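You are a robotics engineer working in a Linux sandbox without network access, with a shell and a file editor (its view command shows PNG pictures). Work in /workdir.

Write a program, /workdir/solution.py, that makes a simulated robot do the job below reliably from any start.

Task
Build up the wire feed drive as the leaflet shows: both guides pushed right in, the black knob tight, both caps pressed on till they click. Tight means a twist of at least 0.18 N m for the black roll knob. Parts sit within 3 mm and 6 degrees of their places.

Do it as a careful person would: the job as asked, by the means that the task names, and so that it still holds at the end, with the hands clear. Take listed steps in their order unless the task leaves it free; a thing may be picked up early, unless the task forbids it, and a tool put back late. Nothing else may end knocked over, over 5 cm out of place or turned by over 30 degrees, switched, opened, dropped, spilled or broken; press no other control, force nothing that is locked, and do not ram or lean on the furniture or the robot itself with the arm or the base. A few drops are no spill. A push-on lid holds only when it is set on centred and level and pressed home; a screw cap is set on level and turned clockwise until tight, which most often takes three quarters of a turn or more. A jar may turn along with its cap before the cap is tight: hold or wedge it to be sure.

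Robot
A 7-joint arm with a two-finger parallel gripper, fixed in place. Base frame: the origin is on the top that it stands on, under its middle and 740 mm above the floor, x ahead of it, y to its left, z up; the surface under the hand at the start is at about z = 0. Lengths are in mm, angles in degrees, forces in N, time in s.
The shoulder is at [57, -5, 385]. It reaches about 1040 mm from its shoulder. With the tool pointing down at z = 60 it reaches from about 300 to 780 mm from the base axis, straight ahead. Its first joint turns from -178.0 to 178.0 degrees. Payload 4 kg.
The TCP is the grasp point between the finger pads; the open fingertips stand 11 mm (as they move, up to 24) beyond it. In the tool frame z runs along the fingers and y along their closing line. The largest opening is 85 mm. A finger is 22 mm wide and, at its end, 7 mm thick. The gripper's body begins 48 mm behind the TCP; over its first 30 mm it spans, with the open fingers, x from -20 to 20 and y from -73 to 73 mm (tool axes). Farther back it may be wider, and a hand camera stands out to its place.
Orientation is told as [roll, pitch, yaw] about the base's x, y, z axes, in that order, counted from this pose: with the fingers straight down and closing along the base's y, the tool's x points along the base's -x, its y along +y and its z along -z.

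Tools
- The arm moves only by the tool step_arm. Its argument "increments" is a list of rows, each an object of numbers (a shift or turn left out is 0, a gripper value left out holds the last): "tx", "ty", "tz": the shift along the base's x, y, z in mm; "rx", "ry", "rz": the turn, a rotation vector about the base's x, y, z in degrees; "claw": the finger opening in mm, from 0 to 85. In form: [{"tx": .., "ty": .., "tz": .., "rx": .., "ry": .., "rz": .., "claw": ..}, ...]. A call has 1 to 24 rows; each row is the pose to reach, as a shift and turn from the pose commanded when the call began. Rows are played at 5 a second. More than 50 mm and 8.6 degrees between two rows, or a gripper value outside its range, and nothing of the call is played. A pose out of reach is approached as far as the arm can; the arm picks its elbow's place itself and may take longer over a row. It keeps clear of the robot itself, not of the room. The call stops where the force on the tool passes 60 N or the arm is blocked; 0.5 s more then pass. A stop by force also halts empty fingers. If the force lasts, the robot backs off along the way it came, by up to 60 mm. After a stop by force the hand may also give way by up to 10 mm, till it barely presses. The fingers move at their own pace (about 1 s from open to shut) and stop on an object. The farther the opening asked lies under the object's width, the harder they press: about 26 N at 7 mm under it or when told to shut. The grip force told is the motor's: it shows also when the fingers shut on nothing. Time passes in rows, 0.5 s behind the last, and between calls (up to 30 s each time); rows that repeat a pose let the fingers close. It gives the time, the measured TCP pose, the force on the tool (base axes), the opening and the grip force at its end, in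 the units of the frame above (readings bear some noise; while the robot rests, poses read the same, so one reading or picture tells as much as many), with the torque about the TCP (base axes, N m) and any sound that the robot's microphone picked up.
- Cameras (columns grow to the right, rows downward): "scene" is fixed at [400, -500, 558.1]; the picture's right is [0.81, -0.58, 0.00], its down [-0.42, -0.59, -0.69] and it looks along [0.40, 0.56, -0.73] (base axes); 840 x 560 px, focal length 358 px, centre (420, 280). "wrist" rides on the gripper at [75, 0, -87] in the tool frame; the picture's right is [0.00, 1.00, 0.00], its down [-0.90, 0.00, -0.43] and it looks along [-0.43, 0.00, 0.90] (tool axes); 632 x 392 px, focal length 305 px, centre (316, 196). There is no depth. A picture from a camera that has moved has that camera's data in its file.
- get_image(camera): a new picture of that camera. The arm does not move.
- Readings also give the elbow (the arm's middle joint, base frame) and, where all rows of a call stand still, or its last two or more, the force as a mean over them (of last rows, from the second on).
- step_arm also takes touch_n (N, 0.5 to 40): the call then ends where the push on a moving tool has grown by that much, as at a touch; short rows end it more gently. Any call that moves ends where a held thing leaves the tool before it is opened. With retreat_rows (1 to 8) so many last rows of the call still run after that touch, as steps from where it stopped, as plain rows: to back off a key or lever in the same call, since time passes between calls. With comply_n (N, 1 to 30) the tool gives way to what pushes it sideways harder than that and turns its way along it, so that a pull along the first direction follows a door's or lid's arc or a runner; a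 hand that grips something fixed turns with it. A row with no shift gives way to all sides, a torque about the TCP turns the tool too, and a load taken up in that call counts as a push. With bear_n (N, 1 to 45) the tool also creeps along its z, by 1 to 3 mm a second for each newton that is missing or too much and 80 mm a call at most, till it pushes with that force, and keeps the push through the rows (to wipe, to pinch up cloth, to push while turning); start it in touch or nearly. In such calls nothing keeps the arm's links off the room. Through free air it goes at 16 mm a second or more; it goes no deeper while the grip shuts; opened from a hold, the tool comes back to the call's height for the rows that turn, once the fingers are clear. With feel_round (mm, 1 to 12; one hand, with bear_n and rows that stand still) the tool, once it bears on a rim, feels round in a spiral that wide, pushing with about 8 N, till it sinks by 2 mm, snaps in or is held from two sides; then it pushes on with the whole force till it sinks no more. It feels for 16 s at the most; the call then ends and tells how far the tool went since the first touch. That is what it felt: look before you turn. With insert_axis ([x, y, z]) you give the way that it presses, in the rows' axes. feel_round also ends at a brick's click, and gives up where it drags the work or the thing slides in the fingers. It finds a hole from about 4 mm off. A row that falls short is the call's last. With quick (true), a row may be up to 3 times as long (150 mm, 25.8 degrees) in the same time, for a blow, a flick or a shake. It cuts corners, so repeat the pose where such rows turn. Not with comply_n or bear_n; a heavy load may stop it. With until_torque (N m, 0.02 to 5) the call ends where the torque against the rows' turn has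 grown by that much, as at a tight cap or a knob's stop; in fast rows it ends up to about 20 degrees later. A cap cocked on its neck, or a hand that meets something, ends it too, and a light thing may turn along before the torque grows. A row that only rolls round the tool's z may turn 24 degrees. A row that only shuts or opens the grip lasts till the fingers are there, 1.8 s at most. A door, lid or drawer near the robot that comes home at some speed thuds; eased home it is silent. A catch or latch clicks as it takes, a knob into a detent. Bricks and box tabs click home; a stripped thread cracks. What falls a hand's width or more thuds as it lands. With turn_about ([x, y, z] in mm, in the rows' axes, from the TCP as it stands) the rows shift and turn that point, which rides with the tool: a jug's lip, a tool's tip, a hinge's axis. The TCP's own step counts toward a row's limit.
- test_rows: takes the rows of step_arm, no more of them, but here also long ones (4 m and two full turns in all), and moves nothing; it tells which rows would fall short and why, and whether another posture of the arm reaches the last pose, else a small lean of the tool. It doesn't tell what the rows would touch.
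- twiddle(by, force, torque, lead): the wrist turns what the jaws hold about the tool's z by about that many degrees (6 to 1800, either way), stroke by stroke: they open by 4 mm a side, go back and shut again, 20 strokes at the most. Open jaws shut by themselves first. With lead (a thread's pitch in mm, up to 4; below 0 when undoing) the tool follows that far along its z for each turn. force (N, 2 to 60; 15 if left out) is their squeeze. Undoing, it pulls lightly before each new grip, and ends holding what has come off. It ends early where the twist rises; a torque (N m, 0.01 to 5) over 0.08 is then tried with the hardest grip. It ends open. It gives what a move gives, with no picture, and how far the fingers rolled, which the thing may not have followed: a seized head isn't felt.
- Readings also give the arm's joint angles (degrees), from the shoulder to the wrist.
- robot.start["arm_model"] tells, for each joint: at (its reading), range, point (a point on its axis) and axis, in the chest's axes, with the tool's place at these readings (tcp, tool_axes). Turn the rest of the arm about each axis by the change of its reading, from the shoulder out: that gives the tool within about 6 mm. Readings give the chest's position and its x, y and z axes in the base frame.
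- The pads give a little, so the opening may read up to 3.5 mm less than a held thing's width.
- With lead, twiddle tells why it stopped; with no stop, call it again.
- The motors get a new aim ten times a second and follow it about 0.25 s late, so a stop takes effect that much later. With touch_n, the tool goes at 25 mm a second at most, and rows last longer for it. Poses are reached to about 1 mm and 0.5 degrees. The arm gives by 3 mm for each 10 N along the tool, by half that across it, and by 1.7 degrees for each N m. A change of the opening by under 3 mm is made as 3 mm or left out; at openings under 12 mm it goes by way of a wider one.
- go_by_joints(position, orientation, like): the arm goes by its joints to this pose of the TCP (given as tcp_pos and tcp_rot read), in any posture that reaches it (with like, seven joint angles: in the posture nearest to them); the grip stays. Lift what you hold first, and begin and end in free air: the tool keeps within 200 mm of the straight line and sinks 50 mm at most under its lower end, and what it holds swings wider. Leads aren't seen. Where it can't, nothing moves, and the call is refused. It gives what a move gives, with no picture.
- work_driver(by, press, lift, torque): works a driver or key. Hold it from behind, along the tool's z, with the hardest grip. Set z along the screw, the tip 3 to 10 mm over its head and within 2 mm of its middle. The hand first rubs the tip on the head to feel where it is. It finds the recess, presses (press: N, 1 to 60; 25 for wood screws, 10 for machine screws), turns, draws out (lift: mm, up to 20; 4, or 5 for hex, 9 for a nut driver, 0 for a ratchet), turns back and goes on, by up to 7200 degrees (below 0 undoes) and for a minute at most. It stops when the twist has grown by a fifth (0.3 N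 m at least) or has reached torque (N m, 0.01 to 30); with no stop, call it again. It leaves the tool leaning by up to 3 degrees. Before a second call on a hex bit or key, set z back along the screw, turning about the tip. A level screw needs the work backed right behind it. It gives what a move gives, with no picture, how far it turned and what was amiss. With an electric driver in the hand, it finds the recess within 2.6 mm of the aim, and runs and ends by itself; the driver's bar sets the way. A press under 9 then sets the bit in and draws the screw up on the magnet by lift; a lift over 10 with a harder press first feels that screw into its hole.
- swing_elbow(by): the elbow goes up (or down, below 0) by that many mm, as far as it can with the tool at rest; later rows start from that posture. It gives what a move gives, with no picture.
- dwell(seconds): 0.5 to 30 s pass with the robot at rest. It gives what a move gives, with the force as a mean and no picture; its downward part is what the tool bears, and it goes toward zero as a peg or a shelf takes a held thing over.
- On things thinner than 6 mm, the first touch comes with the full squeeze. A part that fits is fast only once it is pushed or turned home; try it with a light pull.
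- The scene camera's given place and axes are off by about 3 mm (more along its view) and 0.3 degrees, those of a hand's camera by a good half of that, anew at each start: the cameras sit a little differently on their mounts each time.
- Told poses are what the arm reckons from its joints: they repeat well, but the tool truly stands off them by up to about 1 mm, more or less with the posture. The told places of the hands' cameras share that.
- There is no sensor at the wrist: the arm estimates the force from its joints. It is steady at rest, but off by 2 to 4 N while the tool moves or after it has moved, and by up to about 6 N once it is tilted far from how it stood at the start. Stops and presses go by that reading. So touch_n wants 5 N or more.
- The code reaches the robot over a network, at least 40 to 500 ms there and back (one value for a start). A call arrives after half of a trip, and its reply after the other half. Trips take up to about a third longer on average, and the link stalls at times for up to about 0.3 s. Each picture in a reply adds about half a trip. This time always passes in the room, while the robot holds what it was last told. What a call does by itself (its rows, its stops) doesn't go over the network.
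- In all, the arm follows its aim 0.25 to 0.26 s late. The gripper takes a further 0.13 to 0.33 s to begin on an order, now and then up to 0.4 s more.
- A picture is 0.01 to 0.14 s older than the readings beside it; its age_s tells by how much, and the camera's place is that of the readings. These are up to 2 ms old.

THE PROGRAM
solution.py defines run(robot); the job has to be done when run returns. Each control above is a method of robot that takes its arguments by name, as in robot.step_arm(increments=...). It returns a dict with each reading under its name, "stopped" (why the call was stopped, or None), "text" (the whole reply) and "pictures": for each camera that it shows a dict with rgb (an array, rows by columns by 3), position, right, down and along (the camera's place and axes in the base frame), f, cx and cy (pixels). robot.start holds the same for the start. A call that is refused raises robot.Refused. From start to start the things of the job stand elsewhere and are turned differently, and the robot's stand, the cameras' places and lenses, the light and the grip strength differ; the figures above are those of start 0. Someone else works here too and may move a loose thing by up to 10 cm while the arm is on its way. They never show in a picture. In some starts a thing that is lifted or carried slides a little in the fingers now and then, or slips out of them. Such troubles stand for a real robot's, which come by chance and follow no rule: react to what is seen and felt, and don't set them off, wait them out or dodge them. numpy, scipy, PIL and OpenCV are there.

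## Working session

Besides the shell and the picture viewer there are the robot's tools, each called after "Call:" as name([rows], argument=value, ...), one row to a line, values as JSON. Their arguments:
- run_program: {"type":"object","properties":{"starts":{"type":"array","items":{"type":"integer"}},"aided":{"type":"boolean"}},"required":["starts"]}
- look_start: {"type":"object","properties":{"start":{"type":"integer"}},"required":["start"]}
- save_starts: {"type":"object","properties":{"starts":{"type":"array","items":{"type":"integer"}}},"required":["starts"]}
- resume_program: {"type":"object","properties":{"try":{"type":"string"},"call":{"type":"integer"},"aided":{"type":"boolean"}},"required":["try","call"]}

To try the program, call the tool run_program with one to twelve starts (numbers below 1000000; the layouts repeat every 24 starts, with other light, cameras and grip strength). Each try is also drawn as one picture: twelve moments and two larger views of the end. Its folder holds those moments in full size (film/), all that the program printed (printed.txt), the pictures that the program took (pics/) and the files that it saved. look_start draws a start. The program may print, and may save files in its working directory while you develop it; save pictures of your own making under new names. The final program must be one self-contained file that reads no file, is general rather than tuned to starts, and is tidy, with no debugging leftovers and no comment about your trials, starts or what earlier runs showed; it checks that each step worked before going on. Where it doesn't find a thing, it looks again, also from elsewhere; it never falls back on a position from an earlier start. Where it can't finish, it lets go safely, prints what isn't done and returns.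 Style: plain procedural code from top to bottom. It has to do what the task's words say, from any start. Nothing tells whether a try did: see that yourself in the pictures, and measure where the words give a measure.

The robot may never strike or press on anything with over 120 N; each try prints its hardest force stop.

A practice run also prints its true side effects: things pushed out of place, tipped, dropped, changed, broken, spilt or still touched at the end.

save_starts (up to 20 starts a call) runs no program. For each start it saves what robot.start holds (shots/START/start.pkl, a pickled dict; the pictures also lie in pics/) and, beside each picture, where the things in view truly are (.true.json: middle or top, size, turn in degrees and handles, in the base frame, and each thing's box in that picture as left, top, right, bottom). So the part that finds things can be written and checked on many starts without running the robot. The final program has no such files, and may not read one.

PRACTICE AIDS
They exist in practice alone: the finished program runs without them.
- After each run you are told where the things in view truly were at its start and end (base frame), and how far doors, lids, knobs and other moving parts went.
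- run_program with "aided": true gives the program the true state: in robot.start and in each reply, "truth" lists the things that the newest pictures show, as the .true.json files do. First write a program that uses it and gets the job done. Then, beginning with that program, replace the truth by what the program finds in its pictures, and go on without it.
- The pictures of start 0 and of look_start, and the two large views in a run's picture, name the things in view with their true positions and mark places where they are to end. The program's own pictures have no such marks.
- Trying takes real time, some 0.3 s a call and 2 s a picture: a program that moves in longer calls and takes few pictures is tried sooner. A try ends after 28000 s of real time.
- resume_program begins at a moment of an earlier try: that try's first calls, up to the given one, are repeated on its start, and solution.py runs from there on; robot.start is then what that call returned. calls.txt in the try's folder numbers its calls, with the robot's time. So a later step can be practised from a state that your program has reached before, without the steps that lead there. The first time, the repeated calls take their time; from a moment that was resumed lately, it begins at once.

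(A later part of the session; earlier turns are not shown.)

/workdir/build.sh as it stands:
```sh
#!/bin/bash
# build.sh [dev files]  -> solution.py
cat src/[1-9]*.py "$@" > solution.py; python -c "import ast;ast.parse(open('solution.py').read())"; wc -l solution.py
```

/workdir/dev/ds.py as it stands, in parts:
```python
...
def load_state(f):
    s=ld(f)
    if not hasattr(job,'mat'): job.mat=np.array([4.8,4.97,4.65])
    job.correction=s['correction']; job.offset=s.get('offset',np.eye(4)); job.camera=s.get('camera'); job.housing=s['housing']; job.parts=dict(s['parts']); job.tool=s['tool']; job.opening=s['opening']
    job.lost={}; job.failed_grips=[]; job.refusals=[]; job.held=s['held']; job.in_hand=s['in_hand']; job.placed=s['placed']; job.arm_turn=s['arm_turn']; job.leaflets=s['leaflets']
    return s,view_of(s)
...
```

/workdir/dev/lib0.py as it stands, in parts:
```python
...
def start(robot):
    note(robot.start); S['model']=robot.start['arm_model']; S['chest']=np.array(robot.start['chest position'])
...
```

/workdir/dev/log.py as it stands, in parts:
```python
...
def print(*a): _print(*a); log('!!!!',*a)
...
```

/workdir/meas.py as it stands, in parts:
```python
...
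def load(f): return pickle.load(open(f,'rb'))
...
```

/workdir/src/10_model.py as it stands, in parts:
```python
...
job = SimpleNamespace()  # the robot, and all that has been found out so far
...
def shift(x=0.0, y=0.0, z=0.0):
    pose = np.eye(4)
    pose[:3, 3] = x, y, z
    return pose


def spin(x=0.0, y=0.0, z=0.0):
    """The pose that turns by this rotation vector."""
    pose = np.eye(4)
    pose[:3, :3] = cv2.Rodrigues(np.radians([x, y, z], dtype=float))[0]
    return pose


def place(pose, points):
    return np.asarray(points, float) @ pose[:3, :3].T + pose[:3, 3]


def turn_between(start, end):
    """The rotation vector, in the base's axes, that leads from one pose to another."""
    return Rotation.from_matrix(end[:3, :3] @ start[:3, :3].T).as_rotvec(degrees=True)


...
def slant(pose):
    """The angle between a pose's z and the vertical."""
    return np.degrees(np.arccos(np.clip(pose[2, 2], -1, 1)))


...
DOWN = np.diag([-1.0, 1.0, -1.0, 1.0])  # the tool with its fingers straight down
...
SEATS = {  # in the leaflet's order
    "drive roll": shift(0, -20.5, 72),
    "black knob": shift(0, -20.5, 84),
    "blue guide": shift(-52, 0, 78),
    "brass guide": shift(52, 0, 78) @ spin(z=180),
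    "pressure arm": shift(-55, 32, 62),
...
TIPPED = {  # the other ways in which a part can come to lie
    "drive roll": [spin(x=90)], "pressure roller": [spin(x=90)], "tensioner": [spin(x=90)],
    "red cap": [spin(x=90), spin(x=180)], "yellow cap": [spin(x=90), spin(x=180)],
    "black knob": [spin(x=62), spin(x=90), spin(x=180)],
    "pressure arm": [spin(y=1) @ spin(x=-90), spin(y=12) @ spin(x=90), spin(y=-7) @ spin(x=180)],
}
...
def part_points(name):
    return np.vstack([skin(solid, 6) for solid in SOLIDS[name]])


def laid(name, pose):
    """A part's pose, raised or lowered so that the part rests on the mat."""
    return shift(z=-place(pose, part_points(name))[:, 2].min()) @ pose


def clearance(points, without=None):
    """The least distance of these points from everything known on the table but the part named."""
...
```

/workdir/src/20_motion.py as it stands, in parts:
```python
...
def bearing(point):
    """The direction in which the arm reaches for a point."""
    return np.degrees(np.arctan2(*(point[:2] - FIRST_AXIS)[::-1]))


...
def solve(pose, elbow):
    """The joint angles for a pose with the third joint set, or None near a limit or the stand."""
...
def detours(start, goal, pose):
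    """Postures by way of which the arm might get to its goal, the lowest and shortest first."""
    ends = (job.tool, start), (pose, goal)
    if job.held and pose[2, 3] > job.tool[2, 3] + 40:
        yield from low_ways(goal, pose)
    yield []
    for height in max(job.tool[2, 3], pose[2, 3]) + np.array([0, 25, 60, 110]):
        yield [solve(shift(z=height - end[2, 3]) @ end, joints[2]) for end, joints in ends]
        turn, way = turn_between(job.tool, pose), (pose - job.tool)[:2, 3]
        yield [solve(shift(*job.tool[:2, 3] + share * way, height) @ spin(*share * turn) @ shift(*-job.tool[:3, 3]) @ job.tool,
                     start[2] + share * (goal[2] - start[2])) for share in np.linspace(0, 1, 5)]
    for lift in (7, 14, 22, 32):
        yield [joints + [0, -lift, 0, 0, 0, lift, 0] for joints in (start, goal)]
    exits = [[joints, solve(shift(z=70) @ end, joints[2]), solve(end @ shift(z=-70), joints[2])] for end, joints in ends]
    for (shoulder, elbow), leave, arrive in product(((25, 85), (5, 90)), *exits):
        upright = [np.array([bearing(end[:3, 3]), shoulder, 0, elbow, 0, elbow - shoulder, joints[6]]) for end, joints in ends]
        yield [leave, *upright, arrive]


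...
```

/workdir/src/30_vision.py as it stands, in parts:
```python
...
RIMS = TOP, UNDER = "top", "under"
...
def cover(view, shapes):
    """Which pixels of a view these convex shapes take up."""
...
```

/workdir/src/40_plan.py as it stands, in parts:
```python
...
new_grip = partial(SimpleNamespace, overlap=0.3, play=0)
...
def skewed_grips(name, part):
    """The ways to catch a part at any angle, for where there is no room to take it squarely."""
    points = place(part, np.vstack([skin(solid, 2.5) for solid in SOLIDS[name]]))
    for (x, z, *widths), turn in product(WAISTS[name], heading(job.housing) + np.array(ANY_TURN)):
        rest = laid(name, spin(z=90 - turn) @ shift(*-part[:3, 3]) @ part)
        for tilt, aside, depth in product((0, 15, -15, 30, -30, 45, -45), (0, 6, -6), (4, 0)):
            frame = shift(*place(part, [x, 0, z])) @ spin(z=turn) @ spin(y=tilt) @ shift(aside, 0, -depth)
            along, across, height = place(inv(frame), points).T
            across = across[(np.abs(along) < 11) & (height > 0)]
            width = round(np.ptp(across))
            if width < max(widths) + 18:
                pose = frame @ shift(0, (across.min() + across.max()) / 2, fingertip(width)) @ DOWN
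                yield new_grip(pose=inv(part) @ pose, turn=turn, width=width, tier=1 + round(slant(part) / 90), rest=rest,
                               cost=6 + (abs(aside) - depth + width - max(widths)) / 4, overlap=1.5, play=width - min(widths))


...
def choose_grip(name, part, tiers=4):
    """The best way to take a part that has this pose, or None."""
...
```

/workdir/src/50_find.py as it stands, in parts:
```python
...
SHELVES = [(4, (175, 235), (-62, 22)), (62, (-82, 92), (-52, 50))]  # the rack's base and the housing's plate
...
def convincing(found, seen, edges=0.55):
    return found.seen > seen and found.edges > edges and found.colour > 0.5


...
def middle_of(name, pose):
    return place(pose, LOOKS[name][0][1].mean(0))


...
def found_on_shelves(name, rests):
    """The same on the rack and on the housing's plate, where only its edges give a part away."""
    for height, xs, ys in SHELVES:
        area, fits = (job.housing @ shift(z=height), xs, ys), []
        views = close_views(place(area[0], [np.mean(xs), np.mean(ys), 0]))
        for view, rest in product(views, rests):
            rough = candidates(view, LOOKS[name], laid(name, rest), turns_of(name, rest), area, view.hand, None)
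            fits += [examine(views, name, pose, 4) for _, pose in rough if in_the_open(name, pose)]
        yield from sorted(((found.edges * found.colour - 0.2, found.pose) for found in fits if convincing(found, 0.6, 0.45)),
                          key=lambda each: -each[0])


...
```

Call:
run_program(starts=[49,57,66], aided=true)

```text
start 49: the program ran to its end; ended at 3365 s after 1033 calls; force stops 0; side effects: none; picture: runs/036_start49/film.png
truly, at the start (base frame, mm): square-bored drive roll middle [817.0, -197.0, 6.0], turned 43.0 degrees; pressure arm middle [611.0, -54.0, 20.0], turned -174.0 degrees; pressure roller middle [371.0, -156.0, 6.0], turned 84.0 degrees; blue inlet guide middle [313.0, -305.0, 18.0], turned 90.0 degrees; brass outlet guide middle [317.0, -245.0, 18.0], turned -90.0 degrees; orange-knobbed tensioner middle [797.0, -311.0, 10.0], turned -121.0 degrees; black roll knob middle [687.0, -257.0, 12.0], turned -48.0 degrees; red pivot cap middle [299.0, -167.0, 8.0], turned -169.0 degrees; yellow axle cap middle [442.0, -111.0, 8.0], turned 24.0 degrees
truly, at the end (base frame, mm): square-bored drive roll middle [520.0, -275.0, 78.0], turned 90.0 degrees; pressure arm middle [511.0, -319.0, 82.0], turned -180.0 degrees; pressure roller middle [520.0, -311.0, 78.0], turned 1.0 degrees; blue inlet guide middle [566.0, -295.0, 78.0], turned 94.0 degrees; brass outlet guide middle [474.0, -295.0, 78.0], turned 90.0 degrees; orange-knobbed tensioner middle [284.0, -280.0, 12.0], turned 106.0 degrees; black roll knob middle [520.0, -274.0, 96.0], turned 24.0 degrees; red pivot cap middle [575.0, -327.0, 95.0], turned 20.0 degrees; yellow axle cap middle [520.0, -310.0, 93.0], turned -47.0 degrees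; red tray middle [130.0, -250.0, 12.0], turned 180.0 degrees; torch leaflet middle [-20.0, -494.0, 133.0], turned 180.0 degrees; feed drive leaflet middle [610.0, -489.0, 133.0], turned 179.0 degrees
truly, parts that move: light switch rocker turns from -7 (shut) to 7 (open) degrees: 7 at the start, 7 to 7 on the way, 7 at the end; door lever turns from 0 (shut) to 40 (open) degrees: -0 at the start, -0 to -0 on the way, -0 at the end
drive roll: staged, as if slipped
black knob: staged, as if slipped
blue guide: staged, as if slipped
brass guide: staged, as if slipped
pressure arm: staged, as if slipped
red cap: staged, as if slipped
pressure roller: staged, as if slipped
pressure roller: it has shifted in the fingers
yellow cap: staged, as if slipped
tensioner: staged, as if slipped
tensioner: it is nowhere to be seen
tensioner: it is nowhere to be seen
tensioner: it is nowhere to be seen
tensioner: it is nowhere to be seen
tensioner: it is nowhere to be seen
tensioner: it is nowhere to be seen
Not done: tensioner.

start 57: the program ran to its end; ended at 1193 s after 356 calls; force stops 0; side effects: none; picture: runs/036_start57/film.png
truly, at the start (base frame, mm): square-bored drive roll middle [209.0, 338.0, 6.0], turned 164.0 degrees; pressure arm middle [275.0, 589.0, 20.0], turned -89.0 degrees; pressure roller middle [407.0, 321.0, 6.0], turned -60.0 degrees; blue inlet guide middle [355.0, 263.0, 18.0], turned -180.0 degrees; brass outlet guide middle [295.0, 267.0, 18.0], turned 0.0 degrees; orange-knobbed tensioner middle [390.0, 724.0, 10.0], turned 130.0 degrees; black roll knob middle [146.0, 466.0, 12.0], turned -55.0 degrees; red pivot cap middle [253.0, 461.0, 8.0], turned -49.0 degrees; yellow axle cap middle [248.0, 396.0,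 8.0], turned 144.0 degrees; feed drive leaflet middle [566.0, 465.0, 133.0], turned -91.0 degrees; red tray middle [300.0, 80.0, 12.0], turned -90.0 degrees; cream swirl ring middle [205.0, 40.0, 8.0], turned -90.0 degrees
truly, at the end (base frame, mm): square-bored drive roll middle [325.0, 470.0, 78.0], turned -90.0 degrees; pressure arm middle [275.0, 589.0, 20.0], turned -89.0 degrees; pressure roller middle [407.0, 321.0, 6.0], turned -60.0 degrees; blue inlet guide middle [272.0, 489.0, 8.0], turned 8.0 degrees; brass outlet guide middle [295.0, 267.0, 18.0], turned 0.0 degrees; orange-knobbed tensioner middle [390.0, 724.0, 10.0], turned 130.0 degrees; black roll knob middle [325.0, 470.0, 96.0], turned 180.0 degrees; red pivot cap middle [253.0, 461.0, 8.0], turned -49.0 degrees; yellow axle cap middle [248.0, 396.0, 8.0], turned 144.0 degrees; feed drive leaflet middle [566.0, 465.0, 133.0], turned -91.0 degrees; light switch rocker middle [686.0, 550.0, 453.0], turned to 7.0 degrees (shut -7.0, open 7.0)
truly, parts that move: light switch rocker turns from -7 (shut) to 7 (open) degrees: 7 at the start, 7 to 7 on the way, 7 at the end
drive roll: staged, as if slipped
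black knob: staged, as if slipped
blue guide: staged, as if slipped
blue guide: the fingers can't get at it
blue guide: the fingers can't get at it
blue guide: the fingers can't get at it
blue guide: the fingers can't get at it
blue guide: the fingers can't get at it
blue guide: the fingers can't get at it
Not done: blue guide, brass guide, pressure arm, red cap, pressure roller, yellow cap, tensioner.

start 66: the program ran to its end; ended at 4523 s after 859 calls; force stops 0; side effects: none; picture: runs/036_start66/film.png
truly, at the start (base frame, mm): square-bored drive roll middle [76.0, 497.0, 6.0], turned -76.0 degrees; pressure arm middle [119.0, 672.0, 20.0], turned 0.0 degrees; pressure roller middle [208.0, 531.0, 6.0], turned 102.0 degrees; blue inlet guide middle [305.0, 213.0, 18.0], turned -180.0 degrees; brass outlet guide middle [245.0, 217.0, 18.0], turned 0.0 degrees; orange-knobbed tensioner middle [177.0, 373.0, 10.0], turned -49.0 degrees; black roll knob middle [60.0, 553.0, 12.0], turned 172.0 degrees; red pivot cap middle [76.0, 374.0, 8.0], turned -133.0 degrees; yellow axle cap middle [182.0, 230.0, 8.0], turned 141.0 degrees
truly, at the end (base frame, mm): square-bored drive roll middle [274.0, 420.0, 78.0], turned 0.0 degrees; pressure arm middle [365.0, 289.0, 36.0], turned -58.0 degrees; pressure roller middle [208.0, 531.0, 6.0], turned 102.0 degrees; blue inlet guide middle [295.0, 466.0, 78.0], turned -6.0 degrees; brass outlet guide middle [295.0, 374.0, 78.0], turned -180.0 degrees; orange-knobbed tensioner middle [177.0, 373.0, 10.0], turned -49.0 degrees; black roll knob middle [274.0, 420.0, 96.0], turned 138.0 degrees; red pivot cap middle [76.0, 374.0, 8.0], turned -133.0 degrees; yellow axle cap middle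 [182.0, 230.0, 8.0], turned 141.0 degrees; feed drive leaflet middle [462.0, 496.0, 133.0], turned -82.0 degrees; red tray middle [250.0, 30.0, 12.0], turned -90.0 degrees; cream swirl ring middle [155.0, -10.0, 8.0], turned -90.0 degrees; torch leaflet middle [494.0, -120.0, 133.0], turned -90.0 degrees
truly, parts that move: door lever turns from 0 (shut) to 40 (open) degrees: -0 at the start, -0 to -0 on the way, -0 at the end
drive roll: staged, as if slipped
black knob: staged, as if slipped
blue guide: staged, as if slipped
brass guide: staged, as if slipped
pressure arm: staged, as if slipped
pressure arm: the fingers can't get at it
pressure arm: it is nowhere to be seen
pressure arm: it is nowhere to be seen
pressure arm: it is nowhere to be seen
pressure arm: it is nowhere to be seen
pressure arm: it is nowhere to be seen
Not done: pressure arm, red cap, pressure roller, yellow cap, tensioner.
```

```bash
cd /workdir; grep -n "STAGED blue" -A24 runs/036_start57/log.txt | cut -c1-210; echo; grep -n "STAGED tens" -A12 runs/036_start49/log.txt | cut -c1-210; echo; grep -n "STAGED pressure arm" -A14 runs/036_start66/log.txt | cut -c1-210
```

```text
130:STAGED blue guide [-71.7, -51.3, 70.5] 173
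131-!!!! blue guide: staged, as if slipped
132-STATE 6 t 607.1
133-MOUNT blue guide t607 cpu63
134-SEARCH blue guide t607 cpu63
135-  look p031 t634.1 H[205.2, -50.3, 102.6] F[1.2, 2.1, 1.8] w85.0  
136-  DROPPED blue guide from [-71.7, -51.3, 70.5] TRUE [-18.9, -72.6, 8.4] tool[-60.5, -224.3, 75.1] yaw98 tilt90
137-  look p032 t643.3 H[198.3, 17.7, 100.6] F[1.8, 1.3, -0.5] w85.0  
138-  look p033 t657.0 H[5.3, -31.3, 160.8] F[2.1, 1.7, 1.6] w85.0  
139-  look p034 t660.6 H[-38.6, -4.3, 154.5] F[0.0, 0.6, 1.5] w85.0  
140-  look p035 t664.0 H[-71.4, -81.5, 159.4] F[2.4, 0.6, 1.2] w85.0  
141-  sightings blue guide 1 [([-23.8, -74.2, 7.5], 0, 'seen1.00 edges0.65 col0.90 ap1.00'), ([-12.9, -71.6, 7.5], 0, 'seen1.00 edges0.51 col0.77 ap0.94')] TRUE [-18.9, -72.6, 8.4] tool[-56.9, 52.0, 140.3] yaw9
142-  look p036 t666.0 H[-39.3, -107.0, 106.1] F[1.4, 1.6, 2.1] w85.0  
143-  look p037 t669.8 H[-86.2, -87.7, 98.9] F[-0.2, -1.9, 2.5] w85.0  
144-  sightings blue guide 2 [([-24.3, -74.1, 7.9], 0, 'seen1.00 edges0.74 col0.81 ap1.00'), ([-13.8, -71.6, 7.9], 0, 'seen0.99 edges0.44 col0.72 ap0.93'), ([-13.3, -76.8, 7.9], 0, 'seen1.00 edges0.37 col0.69 a
145-  FOUND blue guide [-39.9, -76.4, 7.9] slant0 p037
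146-TAKE blue guide 0.2 t670 cpu66
147-  grip tier=1 turn90.00815405537458 w18 tilt0 room-5.9 open25 at [-24.3, -74.1, 7.9] slant0
148-!!!! blue guide: the fingers can't get at it
149-STATE 7 t 669.8
150-MOUNT blue guide t670 cpu74
151-SEARCH blue guide t670 cpu74
152-  look p038 t684.2 H[-23.8, -104.2, 158.7] F[0.8, 2.3, 2.1] w85.0  
153-  sightings blue guide 1 [([-24.1, -73.8, 7.5], 0, 'seen1.00 edges0.69 col0.94 ap1.00'), ([-13.4, -71.3, 7.5], 0, 'seen1.00 edges0.56 col0.79 ap0.92')] TRUE [-18.9, -72.6, 8.4] tool[-36.2, 3.9, 149.3] yaw98
154-  look p039 t685.9 H[-39.4, -106.2, 106.0] F[2.0, 2.4, 2.4] w85.0  

663:STAGED tensioner [184.3, -29.2, 7.0] 16
664-!!!! tensioner: staged, as if slipped
665-STATE 19 t 2338.2
666-MOUNT tensioner t2338 cpu213
667-STRAIGHTEN_ARM t2338 cpu213
668-SEARCH tensioner t2338 cpu213
669-  look p165 t2348.8 H[204.3, -50.0, 102.5] F[-0.1, -1.2, 1.8] w85.0  
670-  DROPPED tensioner from [184.3, -29.2, 7.0] TRUE [235.8, -14.8, 11.9] tool[-7.2, 31.4, 96.9] yaw-74 tilt2
671-  look p166 t2372.6 H[199.9, 18.3, 99.6] F[-0.9, -0.5, 1.7] w85.0  
672-  look p167 t2386.5 H[4.5, -32.0, 160.9] F[0.1, -0.4, 0.1] w85.0  
673-  look p168 t2390.1 H[-38.0, -3.5, 154.6] F[-0.3, -1.1, 0.9] w85.0  
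674-  look p169 t2396.1 H[184.1, -60.0, 158.9] F[-0.4, -0.7, 0.0] w85.0  
675-  sightings tensioner 1 [] TRUE [235.8, -14.8, 11.9] tool[-22.2, 51.3, 152.3] yaw-74 tilt2

254:STAGED pressure arm [75.5, 37.4, 62.0] 48
255-!!!! pressure arm: staged, as if slipped
256-STATE 10 t 845.2
257-MOUNT pressure arm t845 cpu72
258-SEARCH pressure arm t845 cpu72
259-  look p048 t849.4 H[205.6, 10.5, 102.5] F[-1.2, -0.1, 1.9] w85.1  
260-  DROPPED pressure arm from [75.5, 37.4, 62.0] TRUE [128.4, 70.5, 59.0] tool[-72.9, 77.2, 13.3] yaw33 tilt35
261-  look p049 t854.8 H[198.1, 16.8, 100.2] F[-1.4, 0.5, 2.4] w85.1  
262-  look p050 t874.4 H[5.2, -31.0, 160.7] F[-1.2, -2.1, 0.2] w85.1  
263-  look p051 t877.8 H[-39.2, -6.3, 154.2] F[1.1, -1.1, 0.1] w85.1  
264-  look p052 t900.1 H[75.7, 6.8, 159.1] F[0.1, 0.6, -0.6] w85.1  
265-  sightings pressure arm 1 [([60.4, 43.5, 0.0], 0, 'seen0.66 edges0.59 col0.97 ap0.74'), ([63.5, 36.5, 25.7], 173, 'seen0.73 edges0.67 col0.88 ap0.65'), ([52.6, 39.7, 0.0], 0, 'seen0.58 edges0.57 col0.96 ap
266-  look p053 t920.3 H[141.4, 56.5, 103.1] F[-1.3, 0.3, 1.3] w85.1  
267-  look p054 t937.6 H[150.4, 77.2, 103.5] F[-2.1, -0.4, -0.1] w85.1  
268-  sightings pressure arm 2 [([57.6, 36.1, 25.7], 173, 'seen0.73 edges0.39 col0.87 ap0.57'), ([65.7, 42.8, 0.0], 0, 'seen0.68 edges0.30 col0.79 ap0.71')] TRUE [128.4, 70.5, 59.0] tool[-0.2, 8.2, 49.4] yaw33 
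```

```bash
cd /workdir && python - <<'EOF'
def sub(f,a,b,n=1):
    s=open(f).read(); assert s.count(a)==n,(f,a,s.count(a)); open(f,'w').write(s.replace(a,b))
sub('src/40_plan.py','if width < max(widths) + 18:','if width < 68:')
sub('src/40_plan.py','cost=6 + (abs(aside) - depth + width - max(widths)) / 4,','cost=6 + (abs(aside) - depth + min(width - max(widths), 20)) / 4,')
sub('src/50_find.py','''    for height, xs, ys in SHELVES:
        area, fits = (job.housing @ shift(z=height), xs, ys), []
''','''    overhang = np.array([-1, 1]) * (3 + norm(middle_of(name, np.eye(4)) - part_points(name).mean(0)))
    for height, xs, ys in SHELVES:
        area, fits = (job.housing @ shift(z=height), xs + overhang, ys + overhang), []
''')
EOF
cat > dev/t28.py <<'EOF'
s=pickle.load(open('shots/9/start.pkl','rb')); job.arm_model,job.chest=s['arm_model'],s['chest position']
rec,v=load_state('runs/036_start57/p037.pkl'); job.tried=[]; job.reply={'joint angles':[40,45,0,110,2,30,30]}
for n in SEATS: print(n,(3 + norm(middle_of(n, np.eye(4)) - part_points(n).mean(0))).round(),end='; ')
print(); job.parts={k:p for k,p in job.parts.items() if k in job.placed}
for n,x,y,h,rest in [('blue guide',-24,-74,8,np.eye(4)),('blue guide',-24,-61,0,np.eye(4)),('blue guide',0,-68,160,np.eye(4)),('tensioner',-60,-66,0,np.eye(4)),('pressure arm',-70,-66,0,np.eye(4)),('pressure arm',70,-85,180,np.eye(4)),('drive roll',0,-60,0,spin(x=90)),('red cap',0,-66,45,spin(x=90)),('pressure roller',0,-67,0,np.eye(4))]:
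    p=job.housing@shift(x,y)@spin(z=h)@laid(n,rest); t=time.time(); g=choose_grip(n,p)
    print(n,(x,y,h),'free %.0f'%clearance(place(p,part_points(n)),n),'tier',g.tier,'w',g.width,'play',g.play,'room%.1f'%g.room,'tilt%.0f'%slant(p@g.pose@DOWN),'%.1fs'%(time.time()-t))
vs=[load_state(f'runs/036_start49/p{k}.pkl')[1] for k in (165,166)]; job.lost={'tensioner':0}
close_views=lambda t,it=iter([vs,[]]): next(it)
t=time.time(); print([(round(a,2),place(inv(job.housing),p[:3,3]).round()) for a,p in found_on_shelves('tensioner',[np.eye(4)]+TIPPED['tensioner'])][:3],time.time()-t)
EOF
./mk.sh dev/t28.py
```

```text
drive roll 3.0; black knob 5.0; blue guide 24.0; brass guide 24.0; pressure arm 10.0; red cap 5.0; pressure roller 3.0; yellow cap 5.0; tensioner 47.0; 
blue guide (-24, -74, 8) free 14 tier 1 w 61 play 46 room13.1 tilt15 9.0s
blue guide (-24, -61, 0) free 2 tier 1 w 60 play 45 room4.0 tilt15 3.7s
blue guide (0, -68, 160) free 3 tier 1 w 33 play 18 room8.2 tilt30 4.9s
tensioner (-60, -66, 0) free 5 tier 1 w 18 play 0 room8.7 tilt22 5.0s
pressure arm (-70, -66, 0) free 7 tier 1 w 22 play 0 room9.0 tilt22 1.4s
pressure arm (70, -85, 180) free 8 tier 0 w 22 play 0 room9.0 tilt0 0.3s
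drive roll (0, -60, 0) free 9 tier 1 w 40 play 0 room12.1 tilt43 0.4s
red cap (0, -66, 45) free 7 tier 2 w 27 play 11 room7.1 tilt15 1.7s
pressure roller (0, -67, 0) free 1 tier 1 w 30 play 0 room6.4 tilt22 0.9s
[(np.float64(0.33), array([185., -29.,   4.])), (np.float64(0.33), array([185., -29.,   4.])), (np.float64(0.21), array([180., -19.,  14.]))] 1.9335057735443115
```

```bash
cd /workdir && ./build.sh && awk 'length>124 {print FILENAME":"FNR": "length}' src/*.py; python - <<'EOF'
import ast,re
s=open('/workdir/solution.py').read(); t=ast.parse(s)
names=[]
for n in t.body:
    if isinstance(n,ast.FunctionDef): names.append(n.name)
    elif isinstance(n,ast.Assign): names+=[x.id for g in n.targets for x in ast.walk(g) if isinstance(x,ast.Name)]
    elif isinstance(n,(ast.Import,ast.ImportFrom)): names+=[a.asname or a.name for a in n.names]
used={x.id for x in ast.walk(t) if isinstance(x,ast.Name) and isinstance(x.ctx,ast.Load)}
print('unused',[n for n in names if n not in used])
print(sorted(set(re.findall(r'job\.(\w+)',s))))
EOF
awk 'length>124' src/*.py
```

```text
1497 solution.py
src/20_motion.py:144: 127
src/20_motion.py:150: 127
src/30_vision.py:126: 125
src/30_vision.py:200: 128
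src/40_plan.py:126: 135
src/50_find.py:195: 125
unused ['run']
['aim', 'arm_model', 'arm_turn', 'camera', 'chest', 'clicked', 'correction', 'failed_grips', 'grip', 'held', 'housing', 'in_hand', 'leaflets', 'lost', 'mat', 'offset', 'opening', 'parts', 'placed', 'reply', 'robot', 'survey', 'tool', 'tried']
        yield [solve(shift(*job.tool[:2, 3] + share * way, height) @ spin(*share * turn) @ shift(*-job.tool[:3, 3]) @ job.tool,
        upright = [np.array([bearing(end[:3, 3]), shoulder, 0, elbow, 0, elbow - shoulder, joints[6]]) for end, joints in ends]
    view.slopes[ndimage.binary_erosion(view.colours["mat"], iterations=2)] *= 0.25  # edges within the mat are mostly shadows
        bodies = [(view.colours[colour], cover(view, [place(pose, points)])) for colour, points in shapes if colour not in RIMS]
                               cost=6 + (abs(aside) - depth + min(width - max(widths), 20)) / 4, overlap=1.5, play=width - min(widths))
        yield from sorted(((found.edges * found.colour - 0.2, found.pose) for found in fits if convincing(found, 0.6, 0.45)),
```

```bash
cd /workdir && python - <<'EOF'
def sub(f,a,b,n=1):
    s=open(f).read(); assert s.count(a)==n,(f,a,s.count(a)); open(f,'w').write(s.replace(a,b))
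M,V,P,F='src/20_motion.py','src/30_vision.py','src/40_plan.py','src/50_find.py'
sub(M,'''        turn, way = turn_between(job.tool, pose), (pose - job.tool)[:2, 3]
        yield [solve(shift(*job.tool[:2, 3] + share * way, height) @ spin(*share * turn) @ shift(*-job.tool[:3, 3]) @ job.tool,
                     start[2] + share * (goal[2] - start[2])) for share in np.linspace(0, 1, 5)]
''','''        yield [solve(shift(*job.tool[:2, 3] + share * way, height) @ spin(*share * turn) @ attitude,
                     start[2] + share * (goal[2] - start[2])) for share in np.linspace(0, 1, 5)]
''')
sub(M,'''    yield []
''','''    yield []
    turn, way, attitude = turn_between(job.tool, pose), (pose - job.tool)[:2, 3], shift(*-job.tool[:3, 3]) @ job.tool
''')
sub(M,'''        upright = [np.array([bearing(end[:3, 3]), shoulder, 0, elbow, 0, elbow - shoulder, joints[6]]) for end, joints in ends]''',
'''        upright = [np.array([bearing(end[:3, 3]), shoulder, 0, elbow, 0, elbow - shoulder, joints[6]])
                   for end, joints in ends]''')
sub(V,'*= 0.25  # edges within the mat are mostly shadows','*= 0.25  # these edges are mostly shadows')
sub(V,'''        bodies = [(view.colours[colour], cover(view, [place(pose, points)])) for colour, points in shapes if colour not in RIMS]''',
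'''        bodies = [(view.colours[colour], cover(view, [place(pose, points)]))
                  for colour, points in shapes if colour not in RIMS]''')
sub(P,'''                yield new_grip(pose=inv(part) @ pose, turn=turn, width=width, tier=1 + round(slant(part) / 90), rest=rest,
                               cost=6 + (abs(aside) - depth + min(width - max(widths), 20)) / 4, overlap=1.5, play=width - min(widths))''',
'''                cost = 6 + (abs(aside) - depth + min(width - max(widths), 20)) / 4
                yield new_grip(pose=inv(part) @ pose, turn=turn, width=width, tier=1 + round(slant(part) / 90),
                               rest=rest, cost=cost, overlap=1.5, play=width - min(widths))''')
sub(F,'''        yield from sorted(((found.edges * found.colour - 0.2, found.pose) for found in fits if convincing(found, 0.6, 0.45)),
                          key=lambda each: -each[0])''','''        finds = [(found.edges * found.colour - 0.2, found.pose) for found in fits if convincing(found, 0.6, 0.45)]
        yield from sorted(finds, key=lambda each: -each[0])''')
EOF
./build.sh dev/log.py
```

```text
1596 solution.py
```

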